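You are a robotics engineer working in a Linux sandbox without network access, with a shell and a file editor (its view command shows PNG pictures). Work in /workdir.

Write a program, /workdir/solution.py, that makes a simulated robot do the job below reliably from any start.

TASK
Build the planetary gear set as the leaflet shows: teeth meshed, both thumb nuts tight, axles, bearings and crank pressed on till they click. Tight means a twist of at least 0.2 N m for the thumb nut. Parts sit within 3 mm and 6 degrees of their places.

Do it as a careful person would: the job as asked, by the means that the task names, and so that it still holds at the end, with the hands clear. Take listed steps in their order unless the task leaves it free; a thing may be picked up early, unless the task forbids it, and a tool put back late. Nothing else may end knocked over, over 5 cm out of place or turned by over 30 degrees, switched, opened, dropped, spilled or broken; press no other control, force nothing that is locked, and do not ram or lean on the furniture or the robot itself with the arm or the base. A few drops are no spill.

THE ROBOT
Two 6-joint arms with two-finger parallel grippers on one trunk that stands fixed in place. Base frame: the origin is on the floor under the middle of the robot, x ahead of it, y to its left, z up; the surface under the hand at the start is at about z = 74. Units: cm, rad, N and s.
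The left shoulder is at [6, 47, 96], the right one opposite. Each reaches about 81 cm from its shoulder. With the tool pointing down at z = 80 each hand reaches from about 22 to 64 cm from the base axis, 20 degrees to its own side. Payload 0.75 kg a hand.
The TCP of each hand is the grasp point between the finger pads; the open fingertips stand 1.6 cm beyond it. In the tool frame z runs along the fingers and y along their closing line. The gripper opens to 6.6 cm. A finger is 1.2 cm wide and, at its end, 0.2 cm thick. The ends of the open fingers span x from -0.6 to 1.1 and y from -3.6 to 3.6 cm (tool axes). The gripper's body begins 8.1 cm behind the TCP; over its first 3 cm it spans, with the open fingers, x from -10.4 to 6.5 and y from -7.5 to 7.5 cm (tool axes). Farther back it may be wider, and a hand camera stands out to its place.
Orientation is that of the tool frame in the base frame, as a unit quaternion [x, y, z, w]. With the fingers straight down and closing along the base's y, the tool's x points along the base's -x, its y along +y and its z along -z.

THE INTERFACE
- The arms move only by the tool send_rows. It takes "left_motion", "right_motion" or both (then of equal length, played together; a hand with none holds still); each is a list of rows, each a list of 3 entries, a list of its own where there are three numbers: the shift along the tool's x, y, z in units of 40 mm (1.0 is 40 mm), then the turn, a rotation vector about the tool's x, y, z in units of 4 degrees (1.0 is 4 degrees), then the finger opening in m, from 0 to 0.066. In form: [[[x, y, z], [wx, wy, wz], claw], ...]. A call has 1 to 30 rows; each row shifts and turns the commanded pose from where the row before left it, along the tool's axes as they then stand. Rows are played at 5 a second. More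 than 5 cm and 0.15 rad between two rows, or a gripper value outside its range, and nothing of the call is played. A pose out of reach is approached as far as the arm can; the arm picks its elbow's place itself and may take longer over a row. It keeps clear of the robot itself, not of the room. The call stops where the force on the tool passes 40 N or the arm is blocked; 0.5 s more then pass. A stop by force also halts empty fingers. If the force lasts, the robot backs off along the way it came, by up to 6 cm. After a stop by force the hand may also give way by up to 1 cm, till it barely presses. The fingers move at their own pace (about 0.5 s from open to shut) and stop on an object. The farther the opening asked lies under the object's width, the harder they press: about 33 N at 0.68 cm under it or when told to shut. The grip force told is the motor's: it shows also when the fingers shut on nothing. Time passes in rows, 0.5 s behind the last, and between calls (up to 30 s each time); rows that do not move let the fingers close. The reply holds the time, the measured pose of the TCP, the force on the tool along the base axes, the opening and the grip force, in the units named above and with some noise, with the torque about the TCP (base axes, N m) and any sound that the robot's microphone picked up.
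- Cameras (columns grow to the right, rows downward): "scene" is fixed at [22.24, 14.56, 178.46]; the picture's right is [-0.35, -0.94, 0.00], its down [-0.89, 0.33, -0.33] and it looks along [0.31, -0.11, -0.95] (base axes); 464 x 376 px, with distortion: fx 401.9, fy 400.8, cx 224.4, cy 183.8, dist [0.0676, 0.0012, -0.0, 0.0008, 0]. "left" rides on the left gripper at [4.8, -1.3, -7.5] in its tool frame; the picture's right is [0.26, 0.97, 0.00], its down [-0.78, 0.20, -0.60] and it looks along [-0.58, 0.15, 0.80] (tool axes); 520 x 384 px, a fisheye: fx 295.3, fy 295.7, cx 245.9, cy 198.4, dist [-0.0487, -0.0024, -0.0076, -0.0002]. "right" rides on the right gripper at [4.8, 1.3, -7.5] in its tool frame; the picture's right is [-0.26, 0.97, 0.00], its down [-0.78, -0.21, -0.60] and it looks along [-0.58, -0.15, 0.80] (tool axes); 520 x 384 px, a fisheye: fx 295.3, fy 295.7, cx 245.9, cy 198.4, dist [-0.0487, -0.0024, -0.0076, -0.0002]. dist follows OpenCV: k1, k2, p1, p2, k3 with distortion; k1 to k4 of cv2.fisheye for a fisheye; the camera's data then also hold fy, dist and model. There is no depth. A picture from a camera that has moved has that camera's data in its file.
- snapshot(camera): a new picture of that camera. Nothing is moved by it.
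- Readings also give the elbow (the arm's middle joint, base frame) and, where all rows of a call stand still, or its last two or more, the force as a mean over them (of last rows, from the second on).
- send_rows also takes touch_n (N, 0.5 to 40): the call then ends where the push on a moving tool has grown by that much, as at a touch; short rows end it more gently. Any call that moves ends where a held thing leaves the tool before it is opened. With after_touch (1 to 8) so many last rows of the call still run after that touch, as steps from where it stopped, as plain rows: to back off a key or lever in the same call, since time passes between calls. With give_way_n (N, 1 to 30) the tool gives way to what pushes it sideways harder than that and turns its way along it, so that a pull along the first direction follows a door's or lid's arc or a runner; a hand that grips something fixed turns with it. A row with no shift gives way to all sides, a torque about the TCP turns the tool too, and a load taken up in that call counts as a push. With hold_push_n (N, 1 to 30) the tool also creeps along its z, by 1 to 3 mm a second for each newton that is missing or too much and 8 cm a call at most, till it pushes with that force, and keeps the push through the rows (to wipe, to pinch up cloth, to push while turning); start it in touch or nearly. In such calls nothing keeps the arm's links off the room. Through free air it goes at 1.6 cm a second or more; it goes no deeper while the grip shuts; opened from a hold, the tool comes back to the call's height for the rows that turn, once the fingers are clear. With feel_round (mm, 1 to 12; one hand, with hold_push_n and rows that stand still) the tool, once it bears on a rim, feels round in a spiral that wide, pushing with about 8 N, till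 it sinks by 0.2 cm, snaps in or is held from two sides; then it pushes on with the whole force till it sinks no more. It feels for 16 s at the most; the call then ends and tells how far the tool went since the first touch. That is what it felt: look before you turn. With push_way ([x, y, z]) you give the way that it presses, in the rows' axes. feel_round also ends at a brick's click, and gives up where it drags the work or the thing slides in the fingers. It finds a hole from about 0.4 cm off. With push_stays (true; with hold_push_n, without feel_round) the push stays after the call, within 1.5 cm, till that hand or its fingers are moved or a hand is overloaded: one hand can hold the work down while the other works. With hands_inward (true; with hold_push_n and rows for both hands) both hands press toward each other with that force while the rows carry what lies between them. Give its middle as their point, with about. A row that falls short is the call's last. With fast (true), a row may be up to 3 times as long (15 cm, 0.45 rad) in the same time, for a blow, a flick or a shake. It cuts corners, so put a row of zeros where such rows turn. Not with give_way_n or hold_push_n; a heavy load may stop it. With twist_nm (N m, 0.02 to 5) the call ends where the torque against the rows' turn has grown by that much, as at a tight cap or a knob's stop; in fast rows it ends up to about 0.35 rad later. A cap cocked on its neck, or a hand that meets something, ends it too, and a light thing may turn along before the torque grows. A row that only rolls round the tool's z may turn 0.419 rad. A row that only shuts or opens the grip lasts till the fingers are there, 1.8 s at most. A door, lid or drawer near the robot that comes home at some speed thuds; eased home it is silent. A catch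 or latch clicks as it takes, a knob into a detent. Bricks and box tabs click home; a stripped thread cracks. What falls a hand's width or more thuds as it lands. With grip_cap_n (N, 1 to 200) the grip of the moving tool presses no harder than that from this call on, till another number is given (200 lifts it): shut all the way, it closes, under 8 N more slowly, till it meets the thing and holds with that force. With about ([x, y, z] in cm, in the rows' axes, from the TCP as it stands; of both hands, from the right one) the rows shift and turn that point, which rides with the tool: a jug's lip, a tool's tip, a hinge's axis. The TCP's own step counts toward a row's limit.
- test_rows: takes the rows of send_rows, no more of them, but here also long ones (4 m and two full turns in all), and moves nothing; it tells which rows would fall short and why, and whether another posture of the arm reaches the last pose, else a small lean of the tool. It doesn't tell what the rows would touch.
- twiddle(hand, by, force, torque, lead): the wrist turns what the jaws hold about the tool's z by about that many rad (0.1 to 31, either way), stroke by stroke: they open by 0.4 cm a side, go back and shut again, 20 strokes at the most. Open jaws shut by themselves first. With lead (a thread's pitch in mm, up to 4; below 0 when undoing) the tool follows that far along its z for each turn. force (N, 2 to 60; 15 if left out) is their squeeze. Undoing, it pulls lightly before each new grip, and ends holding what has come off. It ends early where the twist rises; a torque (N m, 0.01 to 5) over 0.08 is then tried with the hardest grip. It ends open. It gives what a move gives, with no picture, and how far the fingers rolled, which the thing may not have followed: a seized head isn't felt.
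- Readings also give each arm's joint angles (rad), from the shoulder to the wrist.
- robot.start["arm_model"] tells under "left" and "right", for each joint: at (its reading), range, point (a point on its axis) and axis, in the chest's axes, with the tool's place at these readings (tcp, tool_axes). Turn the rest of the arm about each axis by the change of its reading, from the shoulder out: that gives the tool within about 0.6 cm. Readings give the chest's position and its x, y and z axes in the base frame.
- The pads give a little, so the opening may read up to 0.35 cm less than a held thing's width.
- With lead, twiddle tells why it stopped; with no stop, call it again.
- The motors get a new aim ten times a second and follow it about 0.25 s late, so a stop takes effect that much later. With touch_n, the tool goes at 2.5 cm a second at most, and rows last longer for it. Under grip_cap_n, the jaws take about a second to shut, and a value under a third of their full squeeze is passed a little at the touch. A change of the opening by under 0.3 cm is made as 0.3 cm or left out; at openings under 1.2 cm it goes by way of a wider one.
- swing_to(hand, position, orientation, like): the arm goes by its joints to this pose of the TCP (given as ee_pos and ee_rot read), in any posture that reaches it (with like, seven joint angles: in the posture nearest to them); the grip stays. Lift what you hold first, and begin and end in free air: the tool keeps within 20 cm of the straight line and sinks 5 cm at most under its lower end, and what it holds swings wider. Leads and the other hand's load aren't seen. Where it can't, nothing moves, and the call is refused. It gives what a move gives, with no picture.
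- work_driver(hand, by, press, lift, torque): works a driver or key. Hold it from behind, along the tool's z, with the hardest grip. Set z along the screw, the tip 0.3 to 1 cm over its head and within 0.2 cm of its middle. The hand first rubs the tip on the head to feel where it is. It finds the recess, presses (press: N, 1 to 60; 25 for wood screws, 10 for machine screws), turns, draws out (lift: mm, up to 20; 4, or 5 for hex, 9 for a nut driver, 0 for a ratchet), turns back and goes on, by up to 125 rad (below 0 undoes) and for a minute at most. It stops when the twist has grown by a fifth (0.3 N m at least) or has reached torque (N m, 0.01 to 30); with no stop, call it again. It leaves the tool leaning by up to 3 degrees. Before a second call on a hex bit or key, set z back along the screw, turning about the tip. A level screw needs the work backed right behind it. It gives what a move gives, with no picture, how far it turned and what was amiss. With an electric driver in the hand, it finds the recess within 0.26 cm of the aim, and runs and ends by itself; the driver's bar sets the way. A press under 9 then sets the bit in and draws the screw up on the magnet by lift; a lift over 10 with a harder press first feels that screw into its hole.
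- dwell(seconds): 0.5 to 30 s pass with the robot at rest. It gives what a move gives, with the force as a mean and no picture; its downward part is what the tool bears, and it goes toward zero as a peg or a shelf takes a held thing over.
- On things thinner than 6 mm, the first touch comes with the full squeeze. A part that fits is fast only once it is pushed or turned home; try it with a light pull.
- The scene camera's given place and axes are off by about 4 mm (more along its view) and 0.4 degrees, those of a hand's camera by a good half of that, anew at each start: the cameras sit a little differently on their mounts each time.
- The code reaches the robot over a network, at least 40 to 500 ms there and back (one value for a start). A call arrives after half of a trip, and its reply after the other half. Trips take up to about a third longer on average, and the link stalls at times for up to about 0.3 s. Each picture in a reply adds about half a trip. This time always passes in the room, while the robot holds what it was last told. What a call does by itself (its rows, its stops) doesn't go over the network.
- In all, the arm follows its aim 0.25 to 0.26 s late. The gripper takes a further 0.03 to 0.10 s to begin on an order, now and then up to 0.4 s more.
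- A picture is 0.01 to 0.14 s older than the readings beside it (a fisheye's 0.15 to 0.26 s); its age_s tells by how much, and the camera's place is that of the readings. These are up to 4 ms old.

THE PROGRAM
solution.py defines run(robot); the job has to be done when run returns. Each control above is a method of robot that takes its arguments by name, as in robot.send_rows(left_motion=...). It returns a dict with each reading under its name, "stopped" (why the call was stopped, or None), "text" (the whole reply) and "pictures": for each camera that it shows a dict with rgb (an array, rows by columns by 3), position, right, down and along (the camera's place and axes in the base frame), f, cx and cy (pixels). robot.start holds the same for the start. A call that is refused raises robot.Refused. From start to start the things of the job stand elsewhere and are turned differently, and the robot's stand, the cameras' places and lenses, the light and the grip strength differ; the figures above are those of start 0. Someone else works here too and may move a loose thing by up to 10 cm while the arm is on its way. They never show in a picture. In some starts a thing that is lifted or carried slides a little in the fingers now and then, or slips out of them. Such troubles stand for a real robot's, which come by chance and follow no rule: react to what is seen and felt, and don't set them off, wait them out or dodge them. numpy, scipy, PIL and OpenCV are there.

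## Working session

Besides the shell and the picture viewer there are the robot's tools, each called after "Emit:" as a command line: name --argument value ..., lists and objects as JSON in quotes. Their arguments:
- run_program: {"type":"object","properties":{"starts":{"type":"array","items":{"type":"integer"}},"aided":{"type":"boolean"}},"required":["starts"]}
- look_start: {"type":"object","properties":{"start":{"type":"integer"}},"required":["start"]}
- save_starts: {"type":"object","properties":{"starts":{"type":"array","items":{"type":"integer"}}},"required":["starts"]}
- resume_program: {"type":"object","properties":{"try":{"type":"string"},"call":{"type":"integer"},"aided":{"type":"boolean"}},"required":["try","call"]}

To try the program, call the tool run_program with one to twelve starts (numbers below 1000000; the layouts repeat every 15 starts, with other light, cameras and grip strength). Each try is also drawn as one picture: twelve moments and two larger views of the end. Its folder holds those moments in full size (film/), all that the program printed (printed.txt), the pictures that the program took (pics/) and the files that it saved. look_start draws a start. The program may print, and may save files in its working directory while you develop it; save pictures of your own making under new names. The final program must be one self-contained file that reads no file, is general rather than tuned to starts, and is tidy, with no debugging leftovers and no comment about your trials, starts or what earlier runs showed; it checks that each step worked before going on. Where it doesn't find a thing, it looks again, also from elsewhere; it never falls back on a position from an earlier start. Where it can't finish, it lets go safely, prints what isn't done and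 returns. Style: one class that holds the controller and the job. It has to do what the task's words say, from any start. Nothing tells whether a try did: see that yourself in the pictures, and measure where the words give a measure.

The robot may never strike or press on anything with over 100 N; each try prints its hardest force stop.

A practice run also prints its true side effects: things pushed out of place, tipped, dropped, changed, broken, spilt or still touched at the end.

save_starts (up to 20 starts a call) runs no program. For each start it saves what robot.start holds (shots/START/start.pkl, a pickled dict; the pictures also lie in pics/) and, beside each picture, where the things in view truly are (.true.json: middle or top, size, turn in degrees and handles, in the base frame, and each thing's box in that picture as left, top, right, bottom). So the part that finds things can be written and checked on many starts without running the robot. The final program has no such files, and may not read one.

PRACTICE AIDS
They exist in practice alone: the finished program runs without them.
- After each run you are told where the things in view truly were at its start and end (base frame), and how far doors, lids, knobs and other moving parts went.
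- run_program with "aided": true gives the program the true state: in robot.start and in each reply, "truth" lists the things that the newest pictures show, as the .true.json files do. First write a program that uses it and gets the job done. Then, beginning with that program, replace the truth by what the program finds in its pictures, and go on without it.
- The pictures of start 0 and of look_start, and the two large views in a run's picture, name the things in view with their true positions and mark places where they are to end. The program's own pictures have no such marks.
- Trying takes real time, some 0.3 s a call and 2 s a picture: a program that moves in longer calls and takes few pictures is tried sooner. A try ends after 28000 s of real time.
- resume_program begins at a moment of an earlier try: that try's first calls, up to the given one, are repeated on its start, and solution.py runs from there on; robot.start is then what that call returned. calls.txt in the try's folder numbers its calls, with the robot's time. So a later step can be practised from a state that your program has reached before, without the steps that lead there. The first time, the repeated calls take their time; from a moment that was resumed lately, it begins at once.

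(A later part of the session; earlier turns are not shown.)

Emit:
run_program --starts '[1,2,4,3,6,7,8,11,12,14,20]'

```text
start 1: the program ran to its end; ended at 1066 s after 611 calls; force stops 0; side effects: none; picture: runs/041_start1/film.png
truly, at the start (base frame, cm): gear set base middle [61.7, -6.9, 77.9], turned -81.0 degrees; planet gear middle [45.5, 25.8, 75.3], turned -106.0 degrees; planet gear middle [50.9, 34.3, 75.3], turned -84.0 degrees; planet gear middle [57.3, 25.4, 75.3], turned -86.0 degrees; planet gear middle [66.2, 37.0, 75.3], turned -80.0 degrees; ring gear middle [53.0, 14.3, 74.7], turned -93.0 degrees; sun gear middle [62.2, -31.6, 78.5], turned -72.0 degrees; bridge bar middle [67.3, 16.5, 74.5], turned -71.0 degrees; spacer sleeve middle [50.7, -19.6, 75.7], turned -90.0 degrees; spacer sleeve middle [58.2, -22.9, 75.7], turned -61.0 degrees; shaft collar middle [55.1, -34.2, 74.5], turned -66.0 degrees; planet axle middle [66.1, -28.7, 76.3], turned -72.0 degrees; planet axle middle [67.4, -32.7, 76.3], turned -72.0 degrees; planet axle middle [68.7, -36.7, 76.3], turned -72.0 degrees; planet axle middle [70.0, -40.7, 76.3], turned -72.0 degrees; ball bearing middle [64.1, -37.3, 76.5], turned -72.0 degrees
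truly, at the end (base frame, cm): gear set base middle [49.3, -17.7, 77.9], turned -81.0 degrees; planet gear middle [45.5, 25.8, 75.3], turned -106.0 degrees; planet gear middle [50.9, 34.3, 75.3], turned -84.0 degrees; planet gear middle [57.3, 25.4, 75.3], turned -86.0 degrees; planet gear middle [66.2, 37.0, 75.3], turned -80.0 degrees; ring gear middle [53.0, 14.3, 74.7], turned -93.0 degrees; sun gear middle [62.2, -31.6, 78.5], turned -72.0 degrees; bridge bar middle [67.3, 16.5, 74.5], turned -71.0 degrees; spacer sleeve middle [42.0, -42.7, 75.7], turned -116.0 degrees; spacer sleeve middle [58.0, -43.7, 75.7], turned -89.0 degrees; shaft collar middle [55.1, -34.2, 74.5], turned -66.0 degrees; planet axle middle [45.7, -45.2, 74.6], turned 26.0 degrees; planet axle middle [67.4, -32.8, 76.3], turned -72.0 degrees; planet axle middle [68.7, -36.7, 76.3], turned -72.0 degrees; planet axle middle [70.0, -40.7, 76.3], turned -72.0 degrees; ball bearing middle [49.3, -17.7, 75.6], turned -11.0 degrees
Trying again: injected drop.
Trying again: injected drop.
Trying again: the axle isn't where it was.
Trying again: the axle isn't where it was.
FAILED 1 RuntimeError('the axle is nowhere to be seen') 609 765

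start 2: the program ran to its end; ended at 1386 s after 727 calls; force stops 0; side effects: none; picture: runs/041_start2/film.png
truly, at the start (base frame, cm): gear set base middle [50.0, -13.8, 77.9], turned -110.0 degrees; planet gear middle [37.4, 21.2, 75.3], turned -95.0 degrees; planet gear middle [45.0, 30.6, 75.3], turned -100.0 degrees; planet gear middle [47.0, 20.1, 75.3], turned -78.0 degrees; planet gear middle [52.9, 29.1, 75.3], turned -85.0 degrees; ring gear middle [49.7, 7.8, 74.7], turned -100.0 degrees; sun gear middle [61.5, -37.0, 78.5], turned -102.0 degrees; bridge bar middle [64.1, 15.4, 74.5], turned -81.0 degrees; spacer sleeve middle [63.4, -18.9, 75.7], turned -90.0 degrees; spacer sleeve middle [52.9, -38.1, 75.7], turned -95.0 degrees; shaft collar middle [46.3, -31.9, 74.5], turned -112.0 degrees; planet axle middle [66.3, -36.5, 76.3], turned -102.0 degrees; planet axle middle [65.4, -40.6, 76.3], turned -102.0 degrees; planet axle middle [64.6, -44.7, 76.3], turned -102.0 degrees; planet axle middle [63.8, -48.8, 76.3], turned -102.0 degrees; ball bearing middle [60.3, -42.9, 76.5], turned -102.0 degrees
truly, at the end (base frame, cm): gear set base middle [46.9, -17.0, 77.9], turned -97.0 degrees; planet gear middle [46.4, -20.6, 77.2], turned -149.0 degrees; planet gear middle [50.4, -17.4, 77.2], turned -179.0 degrees; planet gear middle [47.3, -13.4, 77.2], turned -119.0 degrees; planet gear middle [43.3, -16.5, 77.2], turned -148.0 degrees; ring gear middle [47.0, -17.1, 76.5], turned -74.0 degrees; sun gear middle [46.9, -17.0, 79.0], turned -76.0 degrees; bridge bar middle [64.1, 15.4, 74.5], turned -81.0 degrees; spacer sleeve middle [63.4, -18.9, 75.7], turned -90.0 degrees; spacer sleeve middle [45.8, -24.9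, 77.5], turned -74.0 degrees; shaft collar middle [46.3, -31.9, 74.5], turned -112.0 degrees; planet axle middle [43.3, -16.5, 76.7], turned -58.0 degrees; ball bearing middle [59.7, -43.0, 76.5], turned -103.0 degrees; thumb nut middle [41.7, -29.9, 74.7], turned -113.0 degrees; thumb nut middle [39.4, -36.9, 74.7], turned -104.0 degrees; crank wheel middle [41.4, -43.7, 75.2], turned -84.0 degrees
Trying again: injected drop.
Trying again: injected drop.
Trying again: injected drop.
DONE 727 1088

start 4: the program ran to its end; ended at 1945 s after 1174 calls; force stops 0; side effects: none; picture: runs/041_start4/film.png
truly, at the start (base frame, cm): gear set base middle [62.6, -7.3, 77.9], turned -72.0 degrees; planet gear middle [46.7, 24.9, 75.3], turned -102.0 degrees; planet gear middle [46.6, 35.0, 75.3], turned -56.0 degrees; planet gear middle [57.9, 24.9, 75.3], turned -68.0 degrees; planet gear middle [57.8, 33.1, 75.3], turned -70.0 degrees; ring gear middle [51.6, 13.7, 74.7], turned -94.0 degrees; sun gear middle [62.0, -30.4, 78.5], turned -65.0 degrees; bridge bar middle [67.8, 17.8, 74.5], turned -101.0 degrees; spacer sleeve middle [51.8, -25.3, 75.7], turned -102.0 degrees; spacer sleeve middle [54.5, -33.5, 75.7], turned -120.0 degrees; shaft collar middle [44.5, -32.4, 74.5], turned -103.0 degrees; planet axle middle [65.6, -27.1, 76.3], turned -65.0 degrees; planet axle middle [67.3, -30.9, 76.3], turned -65.0 degrees; planet axle middle [69.1, -34.7, 76.3], turned -65.0 degrees; planet axle middle [70.9, -38.6, 76.3], turned -65.0 degrees; ball bearing middle [64.6, -35.9, 76.5], turned -65.0 degrees
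truly, at the end (base frame, cm): gear set base middle [51.8, -18.1, 77.9], turned -61.0 degrees; planet gear middle [53.5, -21.3, 77.2], turned -132.0 degrees; planet gear middle [55.0, -16.4, 77.2], turned -137.0 degrees; planet gear middle [50.0, -15.0, 77.2], turned -77.0 degrees; planet gear middle [48.6, -19.9, 77.2], turned -133.0 degrees; ring gear middle [51.9, -18.3, 76.5], turned -86.0 degrees; sun gear middle [51.8, -18.1, 79.0], turned -18.0 degrees; bridge bar middle [41.0, -0.7, 74.5], turned 0.0 degrees; spacer sleeve middle [47.9, -11.1, 77.5], turned -92.0 degrees; spacer sleeve middle [55.6, -25.1, 77.5], turned 160.0 degrees; shaft collar middle [44.5, -32.4, 74.5], turned -103.0 degrees; thumb nut middle [59.5, -45.2, 74.7], turned -141.0 degrees; ball bearing middle [65.7, -40.5, 76.5], turned -67.0 degrees; thumb nut middle [42.7, -26.0, 74.7], turned -82.0 degrees; crank wheel middle [47.9, -43.4, 75.2], turned -63.0 degrees; crank grip middle [42.1, -35.7, 75.4], turned -81.0 degrees
Trying again: the nut isn't where it was.
Trying again: injected drop.
Trying again: injected drop.
FAILED 13 RuntimeError('the bridge is nowhere to be seen') 1172 1600

start 3: the program ran to its end; ended at 2027 s after 1202 calls; force stops 1, the hardest at 40 N; side effects: pg nut0 is still touched; picture: runs/041_start3/film.png
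truly, at the start (base frame, cm): gear set base middle [61.7, -6.6, 77.9], turned -82.0 degrees; planet gear middle [47.1, 25.0, 75.3], turned -87.0 degrees; planet gear middle [48.4, 37.0, 75.3], turned -115.0 degrees; planet gear middle [57.6, 26.9, 75.3], turned -86.0 degrees; planet gear middle [57.0, 38.3, 75.3], turned -91.0 degrees; ring gear middle [50.8, 13.2, 74.7], turned -95.0 degrees; sun gear middle [64.1, -25.6, 78.5], turned -98.0 degrees; bridge bar middle [68.0, 20.9, 74.5], turned -92.0 degrees; spacer sleeve middle [57.1, -25.2, 75.7], turned -107.0 degrees; spacer sleeve middle [47.3, -23.2, 75.7], turned -69.0 degrees; shaft collar middle [42.8, -31.8, 74.5], turned -94.0 degrees; planet axle middle [68.9, -24.8, 76.3], turned -98.0 degrees; planet axle middle [68.3, -28.9, 76.3], turned -98.0 degrees; planet axle middle [67.7, -33.1, 76.3], turned -98.0 degrees; planet axle middle [67.2, -37.2, 76.3], turned -98.0 degrees; ball bearing middle [63.3, -31.6, 76.5], turned -98.0 degrees
truly, at the end (base frame, cm): gear set base middle [58.9, -39.1, 84.2], turned -176.0 degrees; planet gear middle [57.1, -39.2, 81.0], turned 154.0 degrees; planet gear middle [59.8, -42.6, 83.6], turned 102.0 degrees; planet gear middle [61.7, -38.9, 86.5], turned 160.0 degrees; planet gear middle [58.9, -35.5, 83.9], turned 129.0 degrees; ring gear middle [59.8, -38.9, 83.2], turned 113.0 degrees; sun gear middle [58.0, -39.3, 85.0], turned -148.0 degrees; bridge bar middle [57.5, -39.3, 85.4], turned 4.0 degrees; spacer sleeve middle [64.3, -38.8, 90.1], turned -141.0 degrees; spacer sleeve middle [54.1, -39.5, 77.9], turned -152.0 degrees; shaft collar middle [40.4, -34.9, 74.5], turned -91.0 degrees; planet axle middle [59.3, -35.4, 83.6], turned -174.0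 degrees; planet axle middle [60.2, -42.6, 83.3], turned 136.0 degrees; ball bearing middle [57.3, -39.4, 85.6], turned -146.0 degrees; thumb nut middle [61.7, -39.2, 92.3], turned -115.0 degrees; thumb nut middle [51.5, -39.8, 80.0], turned -35.0 degrees
Trying again: the planet slipped out of the fingers.
Trying again: the plate isn't where it was.
Trying again: the plate isn't where it was.
FAILED 16 RuntimeError('the base plate is nowhere to be seen') 1200 2602

start 6: the program ran to its end; ended at 2210 s after 1197 calls; force stops 0; side effects: none; picture: runs/041_start6/film.png
truly, at the start (base frame, cm): gear set base middle [56.0, -9.3, 77.9], turned -85.0 degrees; planet gear middle [47.0, 26.0, 75.3], turned -57.0 degrees; planet gear middle [46.5, 33.0, 75.3], turned -84.0 degrees; planet gear middle [59.3, 25.6, 75.3], turned -62.0 degrees; planet gear middle [69.6, 31.9, 75.3], turned -88.0 degrees; ring gear middle [51.4, 13.3, 74.7], turned -97.0 degrees; sun gear middle [63.6, -31.4, 78.5], turned -101.0 degrees; bridge bar middle [68.3, 12.9, 74.5], turned -78.0 degrees; spacer sleeve middle [43.2, -19.3, 75.7], turned -68.0 degrees; spacer sleeve middle [48.5, -32.5, 75.7], turned -99.0 degrees; shaft collar middle [51.1, -40.9, 74.5], turned -105.0 degrees; planet axle middle [68.4, -30.8, 76.3], turned -101.0 degrees; planet axle middle [67.6, -35.0, 76.3], turned -101.0 degrees; planet axle middle [66.8, -39.1, 76.3], turned -101.0 degrees; planet axle middle [66.0, -43.2, 76.3], turned -101.0 degrees; ball bearing middle [62.4, -37.3, 76.5], turned -101.0 degrees
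truly, at the end (base frame, cm): gear set base middle [50.3, -17.1, 77.9], turned -59.0 degrees; planet gear middle [52.2, -20.1, 77.2], turned -104.0 degrees; planet gear middle [48.5, -14.0, 77.2], turned -132.0 degrees; planet gear middle [53.4, -15.2, 77.2], turned -102.0 degrees; planet gear middle [47.2, -18.9, 77.2], turned -163.0 degrees; ring gear middle [50.3, -17.1, 76.5], turned -124.0 degrees; sun gear middle [50.3, -17.1, 79.0], turned -73.0 degrees; bridge bar middle [50.3, -17.1, 79.7], turned -59.0 degrees; spacer sleeve middle [46.2, -10.2, 77.5], turned -65.0 degrees; spacer sleeve middle [54.4, -23.9, 77.5], turned -95.0 degrees; ball bearing middle [50.3, -17.1, 80.0], turned -85.0 degrees; thumb nut middle [54.5, -23.9, 80.9], turned -103.0 degrees; thumb nut middle [46.2, -10.2, 80.9], turned -83.0 degrees; crank wheel middle [50.3, -17.1, 82.7], turned -69.0 degrees; crank grip middle [51.0, -18.7, 84.5], turned -78.0 degrees; axle holder middle [64.0, -37.0, 75.3], turned -103.0 degrees
DONE 1197 2472

start 7: the program ran to its end; ended at 2234 s after 1437 calls; force stops 1, the hardest at 40 N; side effects: none; picture: runs/041_start7/film.png
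truly, at the start (base frame, cm): gear set base middle [59.0, -9.5, 77.9], turned -85.0 degrees; planet gear middle [43.9, 22.9, 75.3], turned -106.0 degrees; planet gear middle [45.0, 36.5, 75.3], turned -71.0 degrees; planet gear middle [52.7, 24.0, 75.3], turned -68.0 degrees; planet gear middle [65.1, 37.3, 75.3], turned -36.0 degrees; ring gear middle [49.5, 10.9, 74.7], turned -92.0 degrees; sun gear middle [66.4, -29.6, 78.5], turned -106.0 degrees; bridge bar middle [65.6, 16.1, 74.5], turned -107.0 degrees; spacer sleeve middle [49.0, -24.3, 75.7], turned -69.0 degrees; spacer sleeve middle [43.9, -23.1, 75.7], turned -56.0 degrees; shaft collar middle [52.1, -34.1, 74.5], turned -113.0 degrees; planet axle middle [71.3, -29.4, 76.3], turned -106.0 degrees; planet axle middle [70.1, -33.5, 76.3], turned -106.0 degrees; planet axle middle [69.0, -37.5, 76.3], turned -106.0 degrees; planet axle middle [67.9, -41.6, 76.3], turned -106.0 degrees; ball bearing middle [64.8, -35.4, 76.5], turned -106.0 degrees
truly, at the end (base frame, cm): gear set base middle [51.6, -16.3, 77.9], turned -47.0 degrees; planet gear middle [54.0, -19.0, 77.2], turned -160.0 degrees; planet gear middle [54.2, -13.8, 77.2], turned -133.0 degrees; planet gear middle [49.0, -18.8, 77.2], turned -99.0 degrees; ring gear middle [51.6, -16.3, 76.5], turned -104.0 degrees; sun gear middle [51.6, -16.3, 79.0], turned -83.0 degrees; bridge bar middle [51.6, -16.4, 79.7], turned -47.0 degrees; spacer sleeve middle [46.1, -10.4, 77.5], turned -59.0 degrees; spacer sleeve middle [57.0, -22.2, 77.5], turned -65.0 degrees; shaft collar middle [51.6, -16.3, 80.9], turned -84.0 degrees; thumb nut middle [46.1, -10.5, 80.9], turned -107.0 degrees; thumb nut middle [57.1, -22.2, 80.9], turned -154.0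 degrees; crank wheel middle [47.0, -15.6, 79.7], turned -44.0 degrees; crank grip middle [54.6, -48.9, 75.4], turned -64.0 degrees; robot arm middle [55.8, 89.9, 77.5], turned -81.0 degrees; axle holder middle [66.4, -35.0, 75.3], turned -108.0 degrees
Trying again: the planet isn't where it was.
Trying again: the collar doesn't go onto its seat.
Trying again: the crank hasn't clicked.
FAILED 18 RuntimeError('the crank is nowhere to be seen') 1435 2829

start 8: the program ran to its end; ended at 2025 s after 1357 calls; force stops 0; side effects: none; picture: runs/041_start8/film.png
truly, at the start (base frame, cm): gear set base middle [61.8, -7.3, 77.9], turned -96.0 degrees; planet gear middle [46.9, 25.1, 75.3], turned -89.0 degrees; planet gear middle [44.5, 31.9, 75.3], turned -106.0 degrees; planet gear middle [56.9, 26.7, 75.3], turned -88.0 degrees; planet gear middle [52.4, 35.6, 75.3], turned -54.0 degrees; ring gear middle [51.3, 13.2, 74.7], turned -105.0 degrees; sun gear middle [64.9, -29.4, 78.5], turned -87.0 degrees; bridge bar middle [65.7, 17.5, 74.5], turned -79.0 degrees; spacer sleeve middle [58.5, -25.0, 75.7], turned -65.0 degrees; spacer sleeve middle [52.3, -34.0, 75.7], turned -78.0 degrees; shaft collar middle [58.9, -35.5, 74.5], turned -126.0 degrees; planet axle middle [69.5, -27.6, 76.3], turned -87.0 degrees; planet axle middle [69.7, -31.8, 76.3], turned -87.0 degrees; planet axle middle [69.9, -36.0, 76.3], turned -87.0 degrees; planet axle middle [70.1, -40.2, 76.3], turned -87.0 degrees; ball bearing middle [65.2, -35.3, 76.5], turned -87.0 degrees
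truly, at the end (base frame, cm): gear set base middle [44.9, -16.1, 77.9], turned -105.0 degrees; planet gear middle [44.0, -19.6, 77.2], turned -116.0 degrees; planet gear middle [45.8, -12.6, 77.2], turned -146.0 degrees; planet gear middle [48.4, -17.0, 77.2], turned -146.0 degrees; planet gear middle [41.4, -15.1, 77.2], turned -117.0 degrees; ring gear middle [44.9, -16.1, 76.5], turned 171.0 degrees; sun gear middle [44.9, -16.1, 79.0], turned -126.0 degrees; bridge bar middle [44.9, -16.1, 79.7], turned 75.0 degrees; spacer sleeve middle [46.9, -8.4, 77.5], turned -53.0 degrees; spacer sleeve middle [42.8, -23.8, 77.5], turned -84.0 degrees; shaft collar middle [44.9, -16.1, 80.9], turned -108.0 degrees; planet axle middle [41.4, -15.2, 76.7], turned -116.0 degrees; ball bearing middle [44.9, -16.1, 80.0], turned -84.0 degrees; thumb nut middle [42.8, -23.8, 80.9], turned 113.0 degrees; thumb nut middle [46.9, -8.3, 80.9], turned -154.0 degrees; crank wheel middle [44.9, -16.1, 82.7], turned -57.0 degrees
Trying again: the ring isn't home.
Trying again: the plate isn't where it was.
DONE 1357 2612

start 11: the program ran to its end; ended at 2000 s after 1268 calls; force stops 0; side effects: none; picture: runs/041_start11/film.png
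truly, at the start (base frame, cm): gear set base middle [59.9, -7.8, 77.9], turned -81.0 degrees; planet gear middle [48.6, 26.3, 75.3], turned -96.0 degrees; planet gear middle [46.8, 34.3, 75.3], turned -110.0 degrees; planet gear middle [60.8, 22.3, 75.3], turned -79.0 degrees; planet gear middle [60.4, 31.9, 75.3], turned -66.0 degrees; ring gear middle [49.3, 14.0, 74.7], turned -95.0 degrees; sun gear middle [65.0, -25.0, 78.5], turned -103.0 degrees; bridge bar middle [68.6, 15.9, 74.5], turned -92.0 degrees; spacer sleeve middle [42.6, -21.9, 75.7], turned -88.0 degrees; spacer sleeve middle [45.8, -26.2, 75.7], turned -122.0 degrees; shaft collar middle [63.4, -42.7, 74.5], turned -79.0 degrees; planet axle middle [69.8, -24.5, 76.3], turned -103.0 degrees; planet axle middle [68.9, -28.6, 76.3], turned -103.0 degrees; planet axle middle [68.0, -32.7, 76.3], turned -103.0 degrees; planet axle middle [67.0, -36.8, 76.3], turned -103.0 degrees; ball bearing middle [63.7, -30.8, 76.5], turned -103.0 degrees
truly, at the end (base frame, cm): gear set base middle [48.8, -18.7, 77.9], turned -102.0 degrees; planet gear middle [48.1, -22.3, 77.2], turned -120.0 degrees; planet gear middle [52.3, -19.5, 77.2], turned -178.0 degrees; planet gear middle [49.6, -15.3, 77.2], turned -117.0 degrees; planet gear middle [45.3, -18.0, 77.2], turned -118.0 degrees; ring gear middle [48.7, -18.7, 76.5], turned -57.0 degrees; sun gear middle [48.8, -18.7, 79.0], turned -85.0 degrees; bridge bar middle [48.8, -18.7, 79.7], turned 78.0 degrees; spacer sleeve middle [50.4, -10.9, 77.5], turned -125.0 degrees; planet axle middle [45.3, -18.0, 76.7], turned -37.0 degrees; ball bearing middle [48.8, -18.7, 80.0], turned -95.0 degrees; thumb nut middle [50.5, -10.9, 80.9], turned -140.0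 degrees; thumb nut middle [47.2, -26.6, 80.9], turned 53.0 degrees; crank wheel middle [48.8, -18.7, 82.7], turned -63.0 degrees; crank grip middle [49.6, -20.2, 84.5], turned -62.0 degrees; axle holder middle [65.4, -30.5, 75.3], turned -102.0 degrees
DONE 1268 2411

start 12: the program ran to its end; ended at 1793 s after 1108 calls; force stops 1, the hardest at 40 N; side effects: pg nut1 is still touched; picture: runs/041_start12/film.png
truly, at the start (base frame, cm): gear set base middle [62.9, -8.4, 77.9], turned -116.0 degrees; planet gear middle [43.3, 27.4, 75.3], turned -102.0 degrees; planet gear middle [46.5, 34.4, 75.3], turned -60.0 degrees; planet gear middle [55.5, 24.1, 75.3], turned -90.0 degrees; planet gear middle [61.9, 35.3, 75.3], turned -46.0 degrees; ring gear middle [48.3, 12.9, 74.7], turned -96.0 degrees; sun gear middle [62.8, -32.2, 78.5], turned -67.0 degrees; bridge bar middle [70.5, 15.8, 74.5], turned -73.0 degrees; spacer sleeve middle [54.0, -24.7, 75.7], turned -77.0 degrees; spacer sleeve middle [53.9, -32.4, 75.7], turned -96.0 degrees; shaft collar middle [50.4, -32.2, 74.5], turned -99.0 degrees; planet axle middle [66.5, -29.0, 76.3], turned -67.0 degrees; planet axle middle [68.1, -32.9, 76.3], turned -67.0 degrees; planet axle middle [69.7, -36.8, 76.3], turned -67.0 degrees; planet axle middle [71.3, -40.7, 76.3], turned -67.0 degrees; ball bearing middle [65.1, -37.7, 76.5], turned -67.0 degrees
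truly, at the end (base frame, cm): gear set base middle [47.9, -24.0, 79.5], turned -129.0 degrees; planet gear middle [45.7, -26.7, 78.2], turned -152.0 degrees; planet gear middle [50.7, -26.2, 78.9], turned -152.0 degrees; planet gear middle [50.2, -21.2, 79.3], turned -176.0 degrees; planet gear middle [45.1, -21.6, 78.7], turned -147.0 degrees; ring gear middle [47.8, -23.9, 78.0], turned -95.0 degrees; sun gear middle [47.7, -24.1, 80.6], turned -79.0 degrees; bridge bar middle [47.7, -24.2, 81.2], turned 51.0 degrees; spacer sleeve middle [52.9, -17.8, 80.3], turned -103.0 degrees; spacer sleeve middle [43.0, -30.1, 77.8], turned -123.0 degrees; shaft collar middle [50.7, -34.1, 74.5], turned -90.0 degrees; planet axle middle [50.8, -26.1, 78.4], turned -62.0 degrees; planet axle middle [45.2, -21.6, 78.2], turned -119.0 degrees; thumb nut middle [42.5, -30.4, 81.1], turned 84.0 degrees; ball bearing middle [47.6, -24.2, 81.5], turned -83.0 degrees; thumb nut middle [52.5, -18.2, 83.7], turned -142.0 degrees
Trying again: the plate isn't where it was.
Trying again: the plate isn't where it was.
FAILED 16 RuntimeError('the base plate is nowhere to be seen') 1106 2384

start 14: the program ran to its end; ended at 2029 s after 1307 calls; force stops 1, the hardest at 42 N; side effects: none; picture: runs/041_start14/film.png
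truly, at the start (base frame, cm): gear set base middle [62.1, -8.7, 77.9], turned -99.0 degrees; planet gear middle [47.0, 25.5, 75.3], turned -84.0 degrees; planet gear middle [48.0, 37.6, 75.3], turned -83.0 degrees; planet gear middle [64.5, 29.5, 75.3], turned -58.0 degrees; planet gear middle [61.1, 36.7, 75.3], turned -94.0 degrees; ring gear middle [55.3, 11.7, 74.7], turned -95.0 degrees; sun gear middle [64.5, -30.5, 78.5], turned -107.0 degrees; bridge bar middle [69.4, 15.5, 74.5], turned -99.0 degrees; spacer sleeve middle [42.8, -12.9, 75.7], turned -128.0 degrees; spacer sleeve middle [46.4, -28.0, 75.7], turned -112.0 degrees; shaft collar middle [45.7, -33.1, 74.5], turned -96.0 degrees; planet axle middle [69.4, -30.3, 76.3], turned -107.0 degrees; planet axle middle [68.1, -34.4, 76.3], turned -107.0 degrees; planet axle middle [66.9, -38.4, 76.3], turned -107.0 degrees; planet axle middle [65.7, -42.4, 76.3], turned -107.0 degrees; ball bearing middle [62.8, -36.2, 76.5], turned -107.0 degrees
truly, at the end (base frame, cm): gear set base middle [48.6, -19.5, 77.9], turned -98.0 degrees; planet gear middle [48.1, -23.1, 77.2], turned -115.0 degrees; planet gear middle [49.1, -16.0, 77.2], turned -145.0 degrees; planet gear middle [52.1, -20.0, 77.2], turned -116.0 degrees; planet gear middle [45.0, -19.0, 77.2], turned -145.0 degrees; ring gear middle [48.5, -19.6, 76.5], turned -113.0 degrees; sun gear middle [48.6, -19.5, 79.0], turned -79.0 degrees; bridge bar middle [48.6, -19.5, 79.7], turned 82.0 degrees; spacer sleeve middle [49.7, -11.6, 77.5], turned -127.0 degrees; spacer sleeve middle [47.4, -27.4, 77.5], turned -135.0 degrees; ball bearing middle [48.6, -19.5, 80.0], turned -96.0 degrees; thumb nut middle [49.7, -11.6, 80.9], turned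 -96.0 degrees; thumb nut middle [47.4, -27.4, 80.9], turned -163.0 degrees; crank wheel middle [48.6, -19.5, 82.7], turned -65.0 degrees; crank grip middle [49.3, -21.1, 84.5], turned -87.0 degrees; axle holder middle [65.0, -35.9, 75.3], turned -105.0 degrees
Trying again: the ring isn't where it was.
DONE 1307 2380

start 20: the program ran to its end; ended at 2379 s after 1294 calls; force stops 0; side effects: none; picture: runs/041_start20/film.png
truly, at the start (base frame, cm): gear set base middle [57.0, -7.3, 77.9], turned -87.0 degrees; planet gear middle [48.6, 26.4, 75.3], turned -91.0 degrees; planet gear middle [46.9, 35.1, 75.3], turned -102.0 degrees; planet gear middle [59.2, 24.9, 75.3], turned -96.0 degrees; planet gear middle [60.8, 33.6, 75.3], turned -53.0 degrees; ring gear middle [52.0, 12.2, 74.7], turned -97.0 degrees; sun gear middle [62.8, -34.5, 78.5], turned -75.0 degrees; bridge bar middle [65.1, 15.4, 74.5], turned -88.0 degrees; spacer sleeve middle [45.7, -15.0, 75.7], turned -90.0 degrees; spacer sleeve middle [57.4, -24.8, 75.7], turned -111.0 degrees; shaft collar middle [48.1, -37.0, 74.5], turned -64.0 degrees; planet axle middle [66.9, -31.8, 76.3], turned -75.0 degrees; planet axle middle [68.0, -35.9, 76.3], turned -75.0 degrees; thumb nut middle [44.5, -21.6, 74.7], turned -120.0 degrees; ball bearing middle [65.7, -45.1, 76.5], turned -75.0 degrees; thumb nut middle [51.2, -27.3, 74.7], turned -83.0 degrees
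truly, at the end (base frame, cm): gear set base middle [48.3, -20.0, 77.9], turned -102.0 degrees; planet gear middle [47.5, -23.5, 77.2], turned -86.0 degrees; planet gear middle [51.8, -20.8, 77.2], turned -147.0 degrees; planet gear middle [49.1, -16.5, 77.2], turned -145.0 degrees; planet gear middle [44.8, -19.2, 77.2], turned -115.0 degrees; ring gear middle [48.2, -20.1, 76.5], turned -147.0 degrees; sun gear middle [48.3, -20.0, 79.0], turned -63.0 degrees; bridge bar middle [48.3, -20.0, 79.7], turned 78.0 degrees; spacer sleeve middle [50.0, -12.2, 77.5], turned -90.0 degrees; spacer sleeve middle [46.7, -27.8, 77.5], turned -113.0 degrees; planet axle middle [44.8, -19.3, 76.7], turned -11.0 degrees; thumb nut middle [46.6, -27.8, 80.9], turned -170.0 degrees; ball bearing middle [48.3, -20.0, 80.0], turned -46.0 degrees; thumb nut middle [50.0, -12.2, 80.9], turned -76.0 degrees; crank wheel middle [48.3, -20.0, 82.7], turned -35.0 degrees; crank grip middle [49.7, -21.0, 84.5], turned -122.0 degrees
Trying again: the nut isn't where it was.
DONE 1294 2815
```

```bash
cd /workdir; for s in 3 12; do echo == $s; sed -n '/===== 15/,$p' runs/041_start$s/say.txt | grep -v 'File\|^ *[~^]' | cut -c1-140 | head -75; done
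```

```text
== 3
===== 15 nut 979 1480
    fetch nut 7.57 
    spot nut 1.0 80 [-0.3 -1.5 -1.2] [-0.  -0.1 -3.4] 
    spot nut 0.88 70 [ 1.8  2.  -1. ] [-0.1  0.   0.1] 
    gripped nut [0.7 0.8 0.4] 2.58 0.0 
    spot plate 0.87 110 [-0.6 -0.4 -0.7] [ 0.2 -0.1 -0. ] [0.1 0.1 0.3] 
    held nut 0.96 55 [ 0.4 -0.2  0.1] [-0.3 -0.   0.3] 0.96 55 [ 0.4 -0.2  0.1] [-0.4  0.   0.2] 
    rub [-0.9 -0.5  4.7] [0.1 1.1 0.1] [0.2 0.5 1.2] 
    rub [ 0.4 -0.3  3.1] [ 0.2  0.8 -0.4] [-0.4 -0.6  0.7] 
    rub [-0.1  1.9  0.1] [0.1 1.  0.5] [-0.3 -0.1  1.8] 
    rub [ 0.9 -0.7 -1.5] [ 0.1  0.8 -0.2] [0.6 1.4 3.1] 
    rub [ 0.4 -0.3 -1.6] [-0.1  1.1 -0.2] [3.  1.1 3.5] 
    rub [-0.   0.3 -3.5] [-0.2  1.5  0.1] [2.2 1.8 1.1] 
    entered nut True 
    slide [ 0.3 -0.1  0.8] [0.9 0.1 1.9] 
    stroke 2.31 [80.2 -0.9 69.4] [-0.3  0.5  1.5] 1.0 
    stroke 7.09 [78.3 -0.  67.1] [ 1.3  0.2 -0.7] 4.0 
    stroke 11.87 [80.1 -0.6 66.4] [-0.9 -1.6  0.1] 8.0 
    stroke 16.66 [79.5 -1.  65.5] [ 0.1 -0.1 -0.6] 3.0 
    stroke 21.44 [79.1 -2.  64.6] [-0.2 -1.4 -0.6] 5.0 
    stroke 26.22 [78.5 -2.3 64.4] [ 1.1  0.6 -0.3] 0.0 
    stroke 31.0 [78.1 -2.3 63.8] [0.4 1.1 0.1] 5.0 
    stroke 35.78 [78.7 -2.9 63.1] [0.6 1.1 1. ] 4.0 
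    STOPPED stopped in row 16 (right hand): the torque grew by the amount asked; the commanded pose is now the measured one stopped in row 1
    stroke 40.51 [77.2 -2.1 61.3] [-0.2  0.3  3.3] -25.0 stopped in row 16 (right hand): the torque grew by the amount asked; the commanded 
    tight 14.0 [8.1 5.9 8.2] 
    tight 30.0 [6.9 4.3 9.2] 
    tight 36.0 [5.2 3.6 7.3] 
    tight 33.0 [6.9 3.9 9.9] 
    tight 35.0 [9.2 5.2 9.1] 
    tight 39.0 [7.2 3.1 7.9] 
    spot plate 0.84 141 [-1.1 -1.7 -0.9] [-0.2  0.6 -2. ] [0.1 0.2 0.4] 
    spot nut 0.89 71 [-0.3 -0.4 -0.7] [ 0.1 -0.1 15.9] 
    OFF nut [ 0.4 -0.2 -0.7] 
CHECKPOINT 15 1058
===== 16 nut 1058 1849
    fetch nut 7.79 
    spot nut 1.0 80 [ 1.3 -1.9 -1.2] [-0.  -0.1 13.8] 
    spot nut 0.94 75 [ 0.7  0.2 -1.5] [-0.1  0.  35.4] 
    gripped nut [0.9 1.7 0.7] 2.6 0.0 
    spot plate 0.84 164 [ 0.7 -0.3 -0.4] [-0.2  0.1 -0.2] [0.2 0.2 0.3] 
    held nut 0.98 55 [-0.2 -0.3 -0.3] [0.1 0.4 0.2] 0.98 55 [-0.2 -0.3 -0.3] [0.2 0.5 0.2] 
    rub [0.5 0.1 4.5] [ 0.1  0.7 -0. ] [-5.4 -5.2  0.4] 
    rub [2.4 0.1 3.4] [ 0.3  0.6 -0.3] [-0.2  0.5  1.4] 
    rub [-2.6 -0.2  0.2] [-0.5  1.7 -0. ] [-4.6 -4.3 -0.5] 
    rub [ 1.7 -0.2 -0.4] [ 0.1  0.9 -0. ] [-2.7 -1.8  2.1] 
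    rub [ 1.5 -0.2 -0.5] [0.2 0.9 0.1] [-1.7 -0.4  4. ] 
    rub [-1.5  0.2 -2.8] [-0.5  1.7 -0.1] [-4.8 -3.4  1. ] 
    rub [-0.   0.1 -5.2] [-0.5  1.4 -0.1] [-2.8 -3.3  2.2] 
    entered nut True 
    slide [-1.4 -0.4 -1.3] [0.6 0.8 5.6] 
    stroke 2.28 [-78.7  -2.   68.1] [-3.7 -3.4  5.6] 5.0 
    stroke 7.07 [-85.3  -1.3  66.3] [ 0.6  2.3 -0.3] 3.0 
    stroke 11.84 [-85.5  -2.9  68.9] [3.6 4.3 0. ] 3.0 
    stroke 16.63 [-83.1  -2.1  63.3] [-1.4  0.4  0.7] 8.0 
    stroke 21.42 [-83.1  -3.1  63.5] [0.6 1.5 0.8] 3.0 
    stroke 26.2 [-89.2  -2.5  65.5] [5.  7.9 1.2] 7.0 
    stroke 30.97 [-83.2  -1.2  65.3] [5.2 4.5 0.3] 7.0 
    stroke 35.76 [-79.2  -0.9  62.5] [2.1 0.1 8.2] 8.0 
    STOPPED stopped in row 11 (right hand): the torque grew by the amount asked; the commanded pose is now the measured one stopped in row 1
    stroke 38.4 [-78.1  -0.1  63.6] [2.7 3.1 2.3] -25.0 stopped in row 11 (right hand): the torque grew by the amount asked; the commanded p
    tight 30.0 [-7.8 -7.9  7.8] 
    tight 31.0 [-8.6 -6.3  7.1] 
    tight 32.0 [-6.  -5.7  6.7] 
    tight 37.0 [-4.7 -3.4  7.1] 
    tight 39.0 [-3.4 -2.3  6.6] 
    tight 48.0 [-4.3 -3.7  6.7] 
    spot plate 0.2 48 [ 2.8  3.3 -0.1] [-0.3 -0.4 -0.6] [0.3 0.2 0.5] 
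    spot plate 0.37 86 [-9.6  6.8 -0.7] [ 2.8  2.  -2.4] [0.4 0.2 0.5] 
    MISHAP the plate isn't where it was 
    spot plate 0.32 101 [-7.8  3.9  0. ] [ 0.7 -0.2  0.5] [0.4 0.4 0.8] 
    spot plate 0.24 36 [-17.2 -29.9  -0.8] [-0.4  1.  -5.1] [0.4 0.3 0.9] 
    spot plate 0.29 89 [-8.4  3.7 -0.5] [ 0.3  0.5 -0.7] [0.4 0.4 0.7] 
    spot plate 0.17 44 [ 8.  35.   1.2] [ 0.1 -0.1  4.9] [0.4 0.3 0.8] 
    spot plate 0.82 274 [-7.4  3.3 -0.8] [-0.  -0.1 -2.9] [0.2 0.2 0.6] 
== 12
===== 15 nut 885 1351
    fetch nut 7.97 
    spot nut 1.0 80 [ 1.  -2.9 -0.5] [-0.1 -0.1 15.9] 
    spot nut 0.92 74 [ 0.7  0.2 -1.4] [ 0.   0.  -1.2] 
    gripped nut [ 1.2 -1.1  0. ] 2.54 0.0 
    spot plate 0.79 99 [ 0.8 -0.3  0.4] [ 0.3 -0.6 -0.1] [0.1 0.2 0.4] 
    held nut 0.94 51 [ 0.3 -0.4  0.1] [ 0.2  0.1 -1.4] 0.94 51 [ 0.3 -0.4  0.1] [ 0.2  0.2 -1.4] 
    rub [-2.1 -0.   4. ] [-0.8  1.8 -0.1] [0.  1.  1.7] 
    rub [0.1 0.4 0.4] [-0.5  1.3 -0.2] [0.6 0.2 1.2] 
    rub [ 0.7  0.3 -1.2] [-0.4  1.3  0. ] [0.7 1.2 1.2] 
    rub [ 0.5 -0.3 -2.5] [-0.6  1.3  0.1] [-1.6 -1.3  3. ] 
    rub [ 0.5 -0.7 -3.9] [-0.8  1.4 -0. ] [ 1.1 -0.2  2.6] 
    entered nut True 
    slide [-0.1  0.4  0.3] [1.3 0.3 1.6] 
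    stroke 2.46 [80.6 -1.3 67.7] [-0.2  0.4  0.2] 3.0 
    stroke 7.24 [78.5 -1.9 67.1] [2.7 0.9 0.4] 7.0 
    stroke 12.04 [77.4 -0.5 68.6] [2.3 1.7 0.1] 1.0 
    stroke 16.84 [79.  -1.5 66.1] [0.7 0.6 0.4] 6.0 
    stroke 21.62 [78.2 -1.1 64.1] [-0.2 -0.3  0. ] 5.0 
    stroke 26.39 [79.  -1.6 65.6] [-0.3  0.  -0.2] 3.0 
    stroke 31.19 [78.9 -1.  62.6] [0.3 0.4 1.2] 2.0 
    stroke 35.98 [80.5 -0.9 61.5] [1.  0.9 1. ] 0.0 
    STOPPED stopped in row 16 (right hand): the torque grew by the amount asked; the commanded pose is now the measured one stopped in row 1
    stroke 40.05 [81.7 -1.8 64.3] [1.4 0.3 0. ] -25.0 stopped in row 16 (right hand): the torque grew by the amount asked; the commanded pos
    tight 11.0 [4.2 1.8 9.3] 
    tight 33.0 [4.3 0.8 9.5] 
    tight 33.0 [5.8 1.7 9.3] 
    tight 44.0 [ 6.   0.9 10.1] 
    spot plate 0.8 139 [-1.7 -0.7 -1.2] [-0.2  0.6  0. ] [0.2 0.2 0.4] 
    spot nut 0.89 71 [ 0.  -0.2 -0.4] [-0.  -0.1 10. ] 
    OFF nut [ 0.2  0.  -0.4] 
CHECKPOINT 15 962
===== 16 nut 962 1688
    fetch nut 7.97 
    spot nut 0.94 75 [ 0.5 -1.3 -0.1] [-0.  -0.1 -0. ] 
    spot nut 0.88 70 [ 1.2 -0.2 -1.9] [ 0.   0.1 -1.1] 
    gripped nut [-1.4 -1.4  0.9] 2.59 0.0 
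    spot plate 0.82 177 [-0.4 -0.2 -1.4] [-0.1 -0.2 -0.3] [0.2 0.1 0.3] 
    held nut 0.93 51 [-0.1 -0.4  0.1] [ 0.2  0.4 -0.4] 0.95 52 [-0.1 -0.4  0. ] [ 0.2  0.5 -0.3] 
    rub [-1.  -0.4  1.3] [-0.6  1.1  0.1] [-1.4 -0.1  0.6] 
    rub [-0.5  1.1 -0.8] [-0.5  1.   0.1] [ 0.  -0.4  0.2] 
    rub [ 0.4  0.6 -1.1] [-0.4  0.8  0.2] [-3.3 -2.7  3.3] 
    rub [ 0.5  0.1 -1.2] [-0.4  0.9 -0.3] [-4.3 -3.1  3.3] 
    rub [-1.3 -0.7 -4.6] [-0.7  1.3  0. ] [-4.2 -4.2  1.1] 
    entered nut True 
    slide [-0.2  0.5 -1.2] [-2.9 -2.1  1.9] 
    stroke 2.37 [-77.5  -1.1  67.8] [-7.1 -6.4  5.2] 3.0 
    stroke 7.15 [-81.4  -3.1  66.9] [0.  0.3 0.2] 3.0 
    stroke 11.94 [-82.6  -2.9  68. ] [ 0.9  2.1 -0.2] 1.0 
    stroke 16.72 [-81.4  -3.8  65.9] [-2.1 -1.   0.4] 4.0 
    stroke 21.51 [-80.5  -4.2  64.4] [ 2.3  2.5 -0.2] 4.0 
    stroke 26.29 [-85.1  -3.3  65.7] [ 4.7  6.4 -0.3] 3.0 
    stroke 31.08 [-88.   -4.2  63.2] [-0.5  2.2  0. ] 4.0 
    stroke 35.87 [-83.7  -3.4  64. ] [6.4 6.9 0. ] -1.0 
    STOPPED stopped in row 10 (right hand): the torque grew by the amount asked; the commanded pose is now the measured one stopped in row 1
    stroke 38.26 [-77.4  -1.9  65.3] [-1.5 -1.3  6.3] -21.0 stopped in row 10 (right hand): the torque grew by the amount asked; the command
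    tight 31.0 [-7.8 -5.8 14.2] 
    tight 24.0 [-10.8  -8.6  12.1] 
    tight 30.0 [-11.2  -9.6  11.1] 
    tight 39.0 [-7.9 -6.9 13.7] 
    spot plate 0.3 87 [ 2.6  7.6 -0.6] [0.5 0.2 0.3] [0.3 0.2 0.5] 
    spot plate 0.29 83 [ 1.3  8.4 -0. ] [1.2 1.1 1.7] [0.4 0.2 0.5] 
    MISHAP the plate isn't where it was 
    spot plate 0.76 260 [2.8 7.6 0.5] [ 0.1  0.4 -6.6] [0.3 0.2 0.7] 
    spot plate 0.81 280 [-0.2 -0.   0.1] [ 0.   0.1 -0.2] [0.2 0.2 0.6] 
    fetch nut 7.76 
    spot nut 0.95 81 [12.2  6.2  0.3] [ -0.   -0.  -11.8] 
    spot nut 0.85 68 [ 0.1  0.2 -0.8] [-0.1  0.1  0.4] 
    gripped nut [0.5 1.2 0.4] 2.59 4.0 
    spot plate 0.18 35 [-1.3  0.8 -0. ] [ 0.3  0.3 -0.1] [0.3 0.2 0.4] 
    spot plate 0.31 56 [ -9.9 -11.6   0.1] [-3.7  1.3 -3.4] [0.3 0.3 0.4] 
    MISHAP the plate isn't where it was 
    STOPPED stopped in row 3 (right hand): the arm was blocked; the commanded pose is now the measured one stops so far: 1 | stopped in row 
    spot plate 0.12 28 [-6.4  5.  -0.5] [0.7 2.  1.8] [0.2 0.3 0.4] 
    spot plate 0.14 33 [-2.9  3.5  1.8] [-0.1 -0.1 -0. ] [0.2 0.2 0.4] 
```

```bash
cd /workdir; sed -n '/===== 17/,$p' runs/041_start7/say.txt | grep -v 'File\|^ *[~^]' | cut -c1-130 | awk '/rub /{n++; if(n%3) next} {print}' | head -130
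```

```text
===== 17 collar 1085 1928
    fetch collar 7.99 
    spot collar 1.0 68 [-0.2 -0.5 -0.2] [-0.1 -0.1  0. ] 
    spot collar 0.96 65 [ 0.3 -0.1 -0.1] [-0.  -0.1  0. ] 
    gripped collar [-0.4  0.4 -0.4] 1.46 0.0 
    spot plate 0.77 162 [-0.1 -0.   0.5] [ 0.1 -0.1 -0.1] [0.2 0.1 0.3] 
    held collar 0.47 21 [-0.2  0.4  0.5] [-0.3  1.   0. ] 0.58 26 [-3.6 -1.3 -2.9] [-0.8 -6.3 -0. ] 
    rub [ 0.3 -0.4  2.9] [-1.   0.  -0.2] [0.3 0.3 4.7] 
    rub [ 0.3 -0.1  2.8] [-0.9  0.2 -0.2] [4.  2.6 7. ] 
    rub [0.5 0.  2.9] [-0.9  0.1  0.1] [-2.7 -1.1  6.5] 
    rub [-0.1  0.   2.8] [-1.1  0.3  0.1] [1.5 1.2 6.4] 
    rub [1.  0.5 2.7] [-0.9  0.1  0.1] [-1.8 -1.2  8.5] 
    rub [0.1 0.  2.9] [-1.   0.3  0.3] [2.5 1.8 8.4] 
    rub [0.2 0.  2.8] [-0.9  0.3  0.1] [0.9 0.5 7. ] 
    rub [0.4 0.1 2.8] [-1.   0.3 -0. ] [3.6 1.4 9.6] 
    entered collar False 
    spot plate 0.76 130 [0.4 0.1 0.9] [ 0.5 -0.4 -0.1] [0.2 0.1 0.3] 
    held collar 0.49 20 [0.4 0.  0.2] [-1.   1.5 -0. ] 0.49 19 [ 1.1  0.2 -1.8] [-1.6 -4.2 -0. ] 
    rub [-0.3 -0.8  5.4] [-0.7  0.6 -0.3] [-5.9 -4.   0.6] 
    rub [-1.  -0.1  1.7] [-1.2  0.8 -0.1] [-2.7 -2.   2.9] 
    rub [-0.5 -0.1  1.5] [-1.1  0.9 -0.1] [0.4 0.4 4.9] 
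    rub [0.9 0.2 1.6] [-0.9  0.5  0.2] [-6.4 -4.3  6.5] 
    rub [-1.1  0.4  1.6] [-0.9  0.8 -0.4] [-3.1 -1.8  6.2] 
    rub [0.7 0.5 1.4] [-0.8  0.6 -0.3] [-2.1 -0.7  3.3] 
    rub [-2.  -0.1  1.3] [-1.1  1.2  0.3] [-7.6 -3.8  6.9] 
    entered collar False 
    spot plate 0.79 138 [0.1 0.2 0.9] [ 0.6 -0.3  0.1] [0.2 0.1 0.3] 
    held collar 0.4 16 [0.5 0.1 0.1] [-0.5  0.2 -0. ] 0.49 21 [-0.1 -0.2  3.6] [-0.2 11.1  0. ] 
    rub [-1.  -0.2  4.5] [-1.1  1.3 -0.1] [-1.4 -1.2  0.9] 
    rub [ 0.1 -0.1  1.5] [-1.   1.2 -0. ] [-5.7 -3.7  1. ] 
    rub [-0.5 -0.   1.5] [-1.   1.5 -0.3] [-3.4 -2.   3.5] 
    rub [-0.7  0.2  1.6] [-1.2  1.6  0.5] [-1.4  0.1  1.4] 
    rub [ 0.1 -0.2  1.3] [-0.9  1.5  0.1] [-6.3 -4.7  4.8] 
    rub [-0.9  0.1  1.6] [-1.3  1.4 -0.8] [3.4 0.3 5.6] 
    rub [-0.1 -0.3  1.4] [-1.   1.5  0.1] [-1.9 -1.5  5.3] 
    entered collar False 
    MISHAP the collar doesn't go onto its seat 
    fetch collar 7.96 
    spot collar 1.0 68 [-3.2 -0.5 -0.2] [ 0.1 -0.2 -0. ] 
    spot collar 0.96 65 [-0.1  0.1 -0. ] [-0.  0. -0.] 
    gripped collar [ 0.3  0.6 -0.6] 1.39 0.0 
    spot plate 0.82 166 [-0.2 -0.1  0.3] [ 0.2 -0.1  0. ] [0.2 0.1 0.3] 
    held collar 0.55 24 [-0.6  0.4 -0.3] [-0.4 -0.2  0. ] 0.49 18 [-2.6 -0.9 -7.8] [  0.1 -13.    0. ] 
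    rub [ 0.8 -0.1 -2.3] [-0.2  0.6  0.2] [-1.2 -1.4  0.2] 
    entered collar True 
    slide [-0.4  0.1  9. ] [0.3 0.8 1.5] 
    slide [-0.5 -0.2  0.5] [0.7 0.1 1.4] 
    spot plate 0.82 186 [-0.3 -0.1 -0. ] [-0.3  0.2 -0.1] [0.1 0.1 0.4] 
    spot collar 0.57 39 [ 0.  -0.3 -1.1] [ 0.1 -0.  -0. ] 
    OFF collar [ 0.2 -0.2 -1.1] 
CHECKPOINT 17 1227
===== 18 crank 1227 2409
    fetch crank 7.99 
    spot crank 0.93 71 [-0.  -0.7 -0.3] [-0.  -0.1 -0. ] 
    spot crank 0.86 65 [ 0.7 -0.2 -1.4] [-0.1 -0.  -0. ] 
    gripped crank [-0.   0.6 -0. ] 5.27 0.0 
    spot plate 0.81 105 [0.  0.2 0.3] [-0.2 -0.4 -0. ] [0.2 0.1 0.2] 
    held crank 0.72 46 [-0.2 -0.1  0.4] [-0.7 -0.3 -0. ] 0.73 47 [-0.4 -0.1  0.6] [-0.7 -0.8 -0. ] 
    rub [ 1.4 -0.6  2.3] [0.6 0.9 0.1] [-3.5 -3.5  0.3] 
    rub [-0.4 -1.  -2.8] [ 0.2  1.5 -0.2] [-3.  -2.   1.4] 
    entered crank True 
    slide [ 0.2 -0.3 -0.4] [ 1.5 -0.6  2.2] 
    press 8 81.43 [-1.4 -1.7 10.7] False 
    press 14 81.41 [ 2.  -0.7 17.7] False 
    spot plate 0.77 91 [-1.1  3.2  0.1] [0.9 0.4 0.5] [0.2 0.1 0.4] 
    press 8 83.5 [-7.4  4.9 10.7] False 
    press 14 83.47 [-4.4  6.8 18.1] False 
    press 20 83.46 [-5.1  7.  22.8] False 
    press 26 83.44 [-4.   7.5 28.3] False 
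    press 32 83.33 [-3.4  7.4 31.7] False 
    press 38 83.09 [-2.  10.5 33.3] False 
    pressed [1.  1.4 1.2] 0.48 
    spot plate 0.76 92 [ 2.9 -1.1  0.6] [-0.2 -0.9  0.5] [0.2 0.1 0.3] 
    press 8 84.23 [ 7.8  5.8 35.7] False 
    STOPPED stopped in row 5 (right hand): the force on the tool passed its limit at 40 N (the readings are from after the stop); 
    press 14 84.3 [1.4 0.7 2.6] False stops so far: 1, the hardest at 40 N | stopped in row 5 (right hand): the force on the tool 
    pressed [-1.  -0.  10.9] 0.48 stops so far: 1, the hardest at 40 N
    MISHAP the crank hasn't clicked stops so far: 1, the hardest at 40 N
    sought crank [ 50.9 -16.2  75. ] 0.09 stops so far: 1, the hardest at 40 N
    sought crank [ 48. -20.  74.] 0.2 stops so far: 1, the hardest at 40 N
    sought crank [ 62. -12.  74.] 0.0 stops so far: 1, the hardest at 40 N
    sought crank [44. -4. 74.] 0.23 stops so far: 1, the hardest at 40 N
    sought crank [ 62. -32.  74.] 0.0 stops so far: 1, the hardest at 40 N
    sought crank [44.  4. 74.] 0.0 stops so far: 1, the hardest at 40 N
    sought crank [ 48. -42.  74.] 0.0 stops so far: 1, the hardest at 40 N
    sought crank [ 68. -38.  74.] 0.0 stops so far: 1, the hardest at 40 N
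    sought crank [62. 12. 74.] 0.0 stops so far: 1, the hardest at 40 N
    sought crank [48. 20. 74.] 0.0 stops so far: 1, the hardest at 40 N
    sought crank [ 60. -52.  74.] 0.0 stops so far: 1, the hardest at 40 N
    sought crank [62. 32. 74.] 0.0 stops so far: 1, the hardest at 40 N
    sought crank [68. 38. 74.] 0.0 stops so far: 1, the hardest at 40 N
    sought crank [48. 42. 74.] 0.0 stops so far: 1, the hardest at 40 N
    sought crank [60. 52. 74.] 0.0 stops so far: 1, the hardest at 40 N
Traceback (most recent call last):
RuntimeError: the crank is nowhere to be seen

FAILED 18 RuntimeError('the crank is nowhere to be seen')
```

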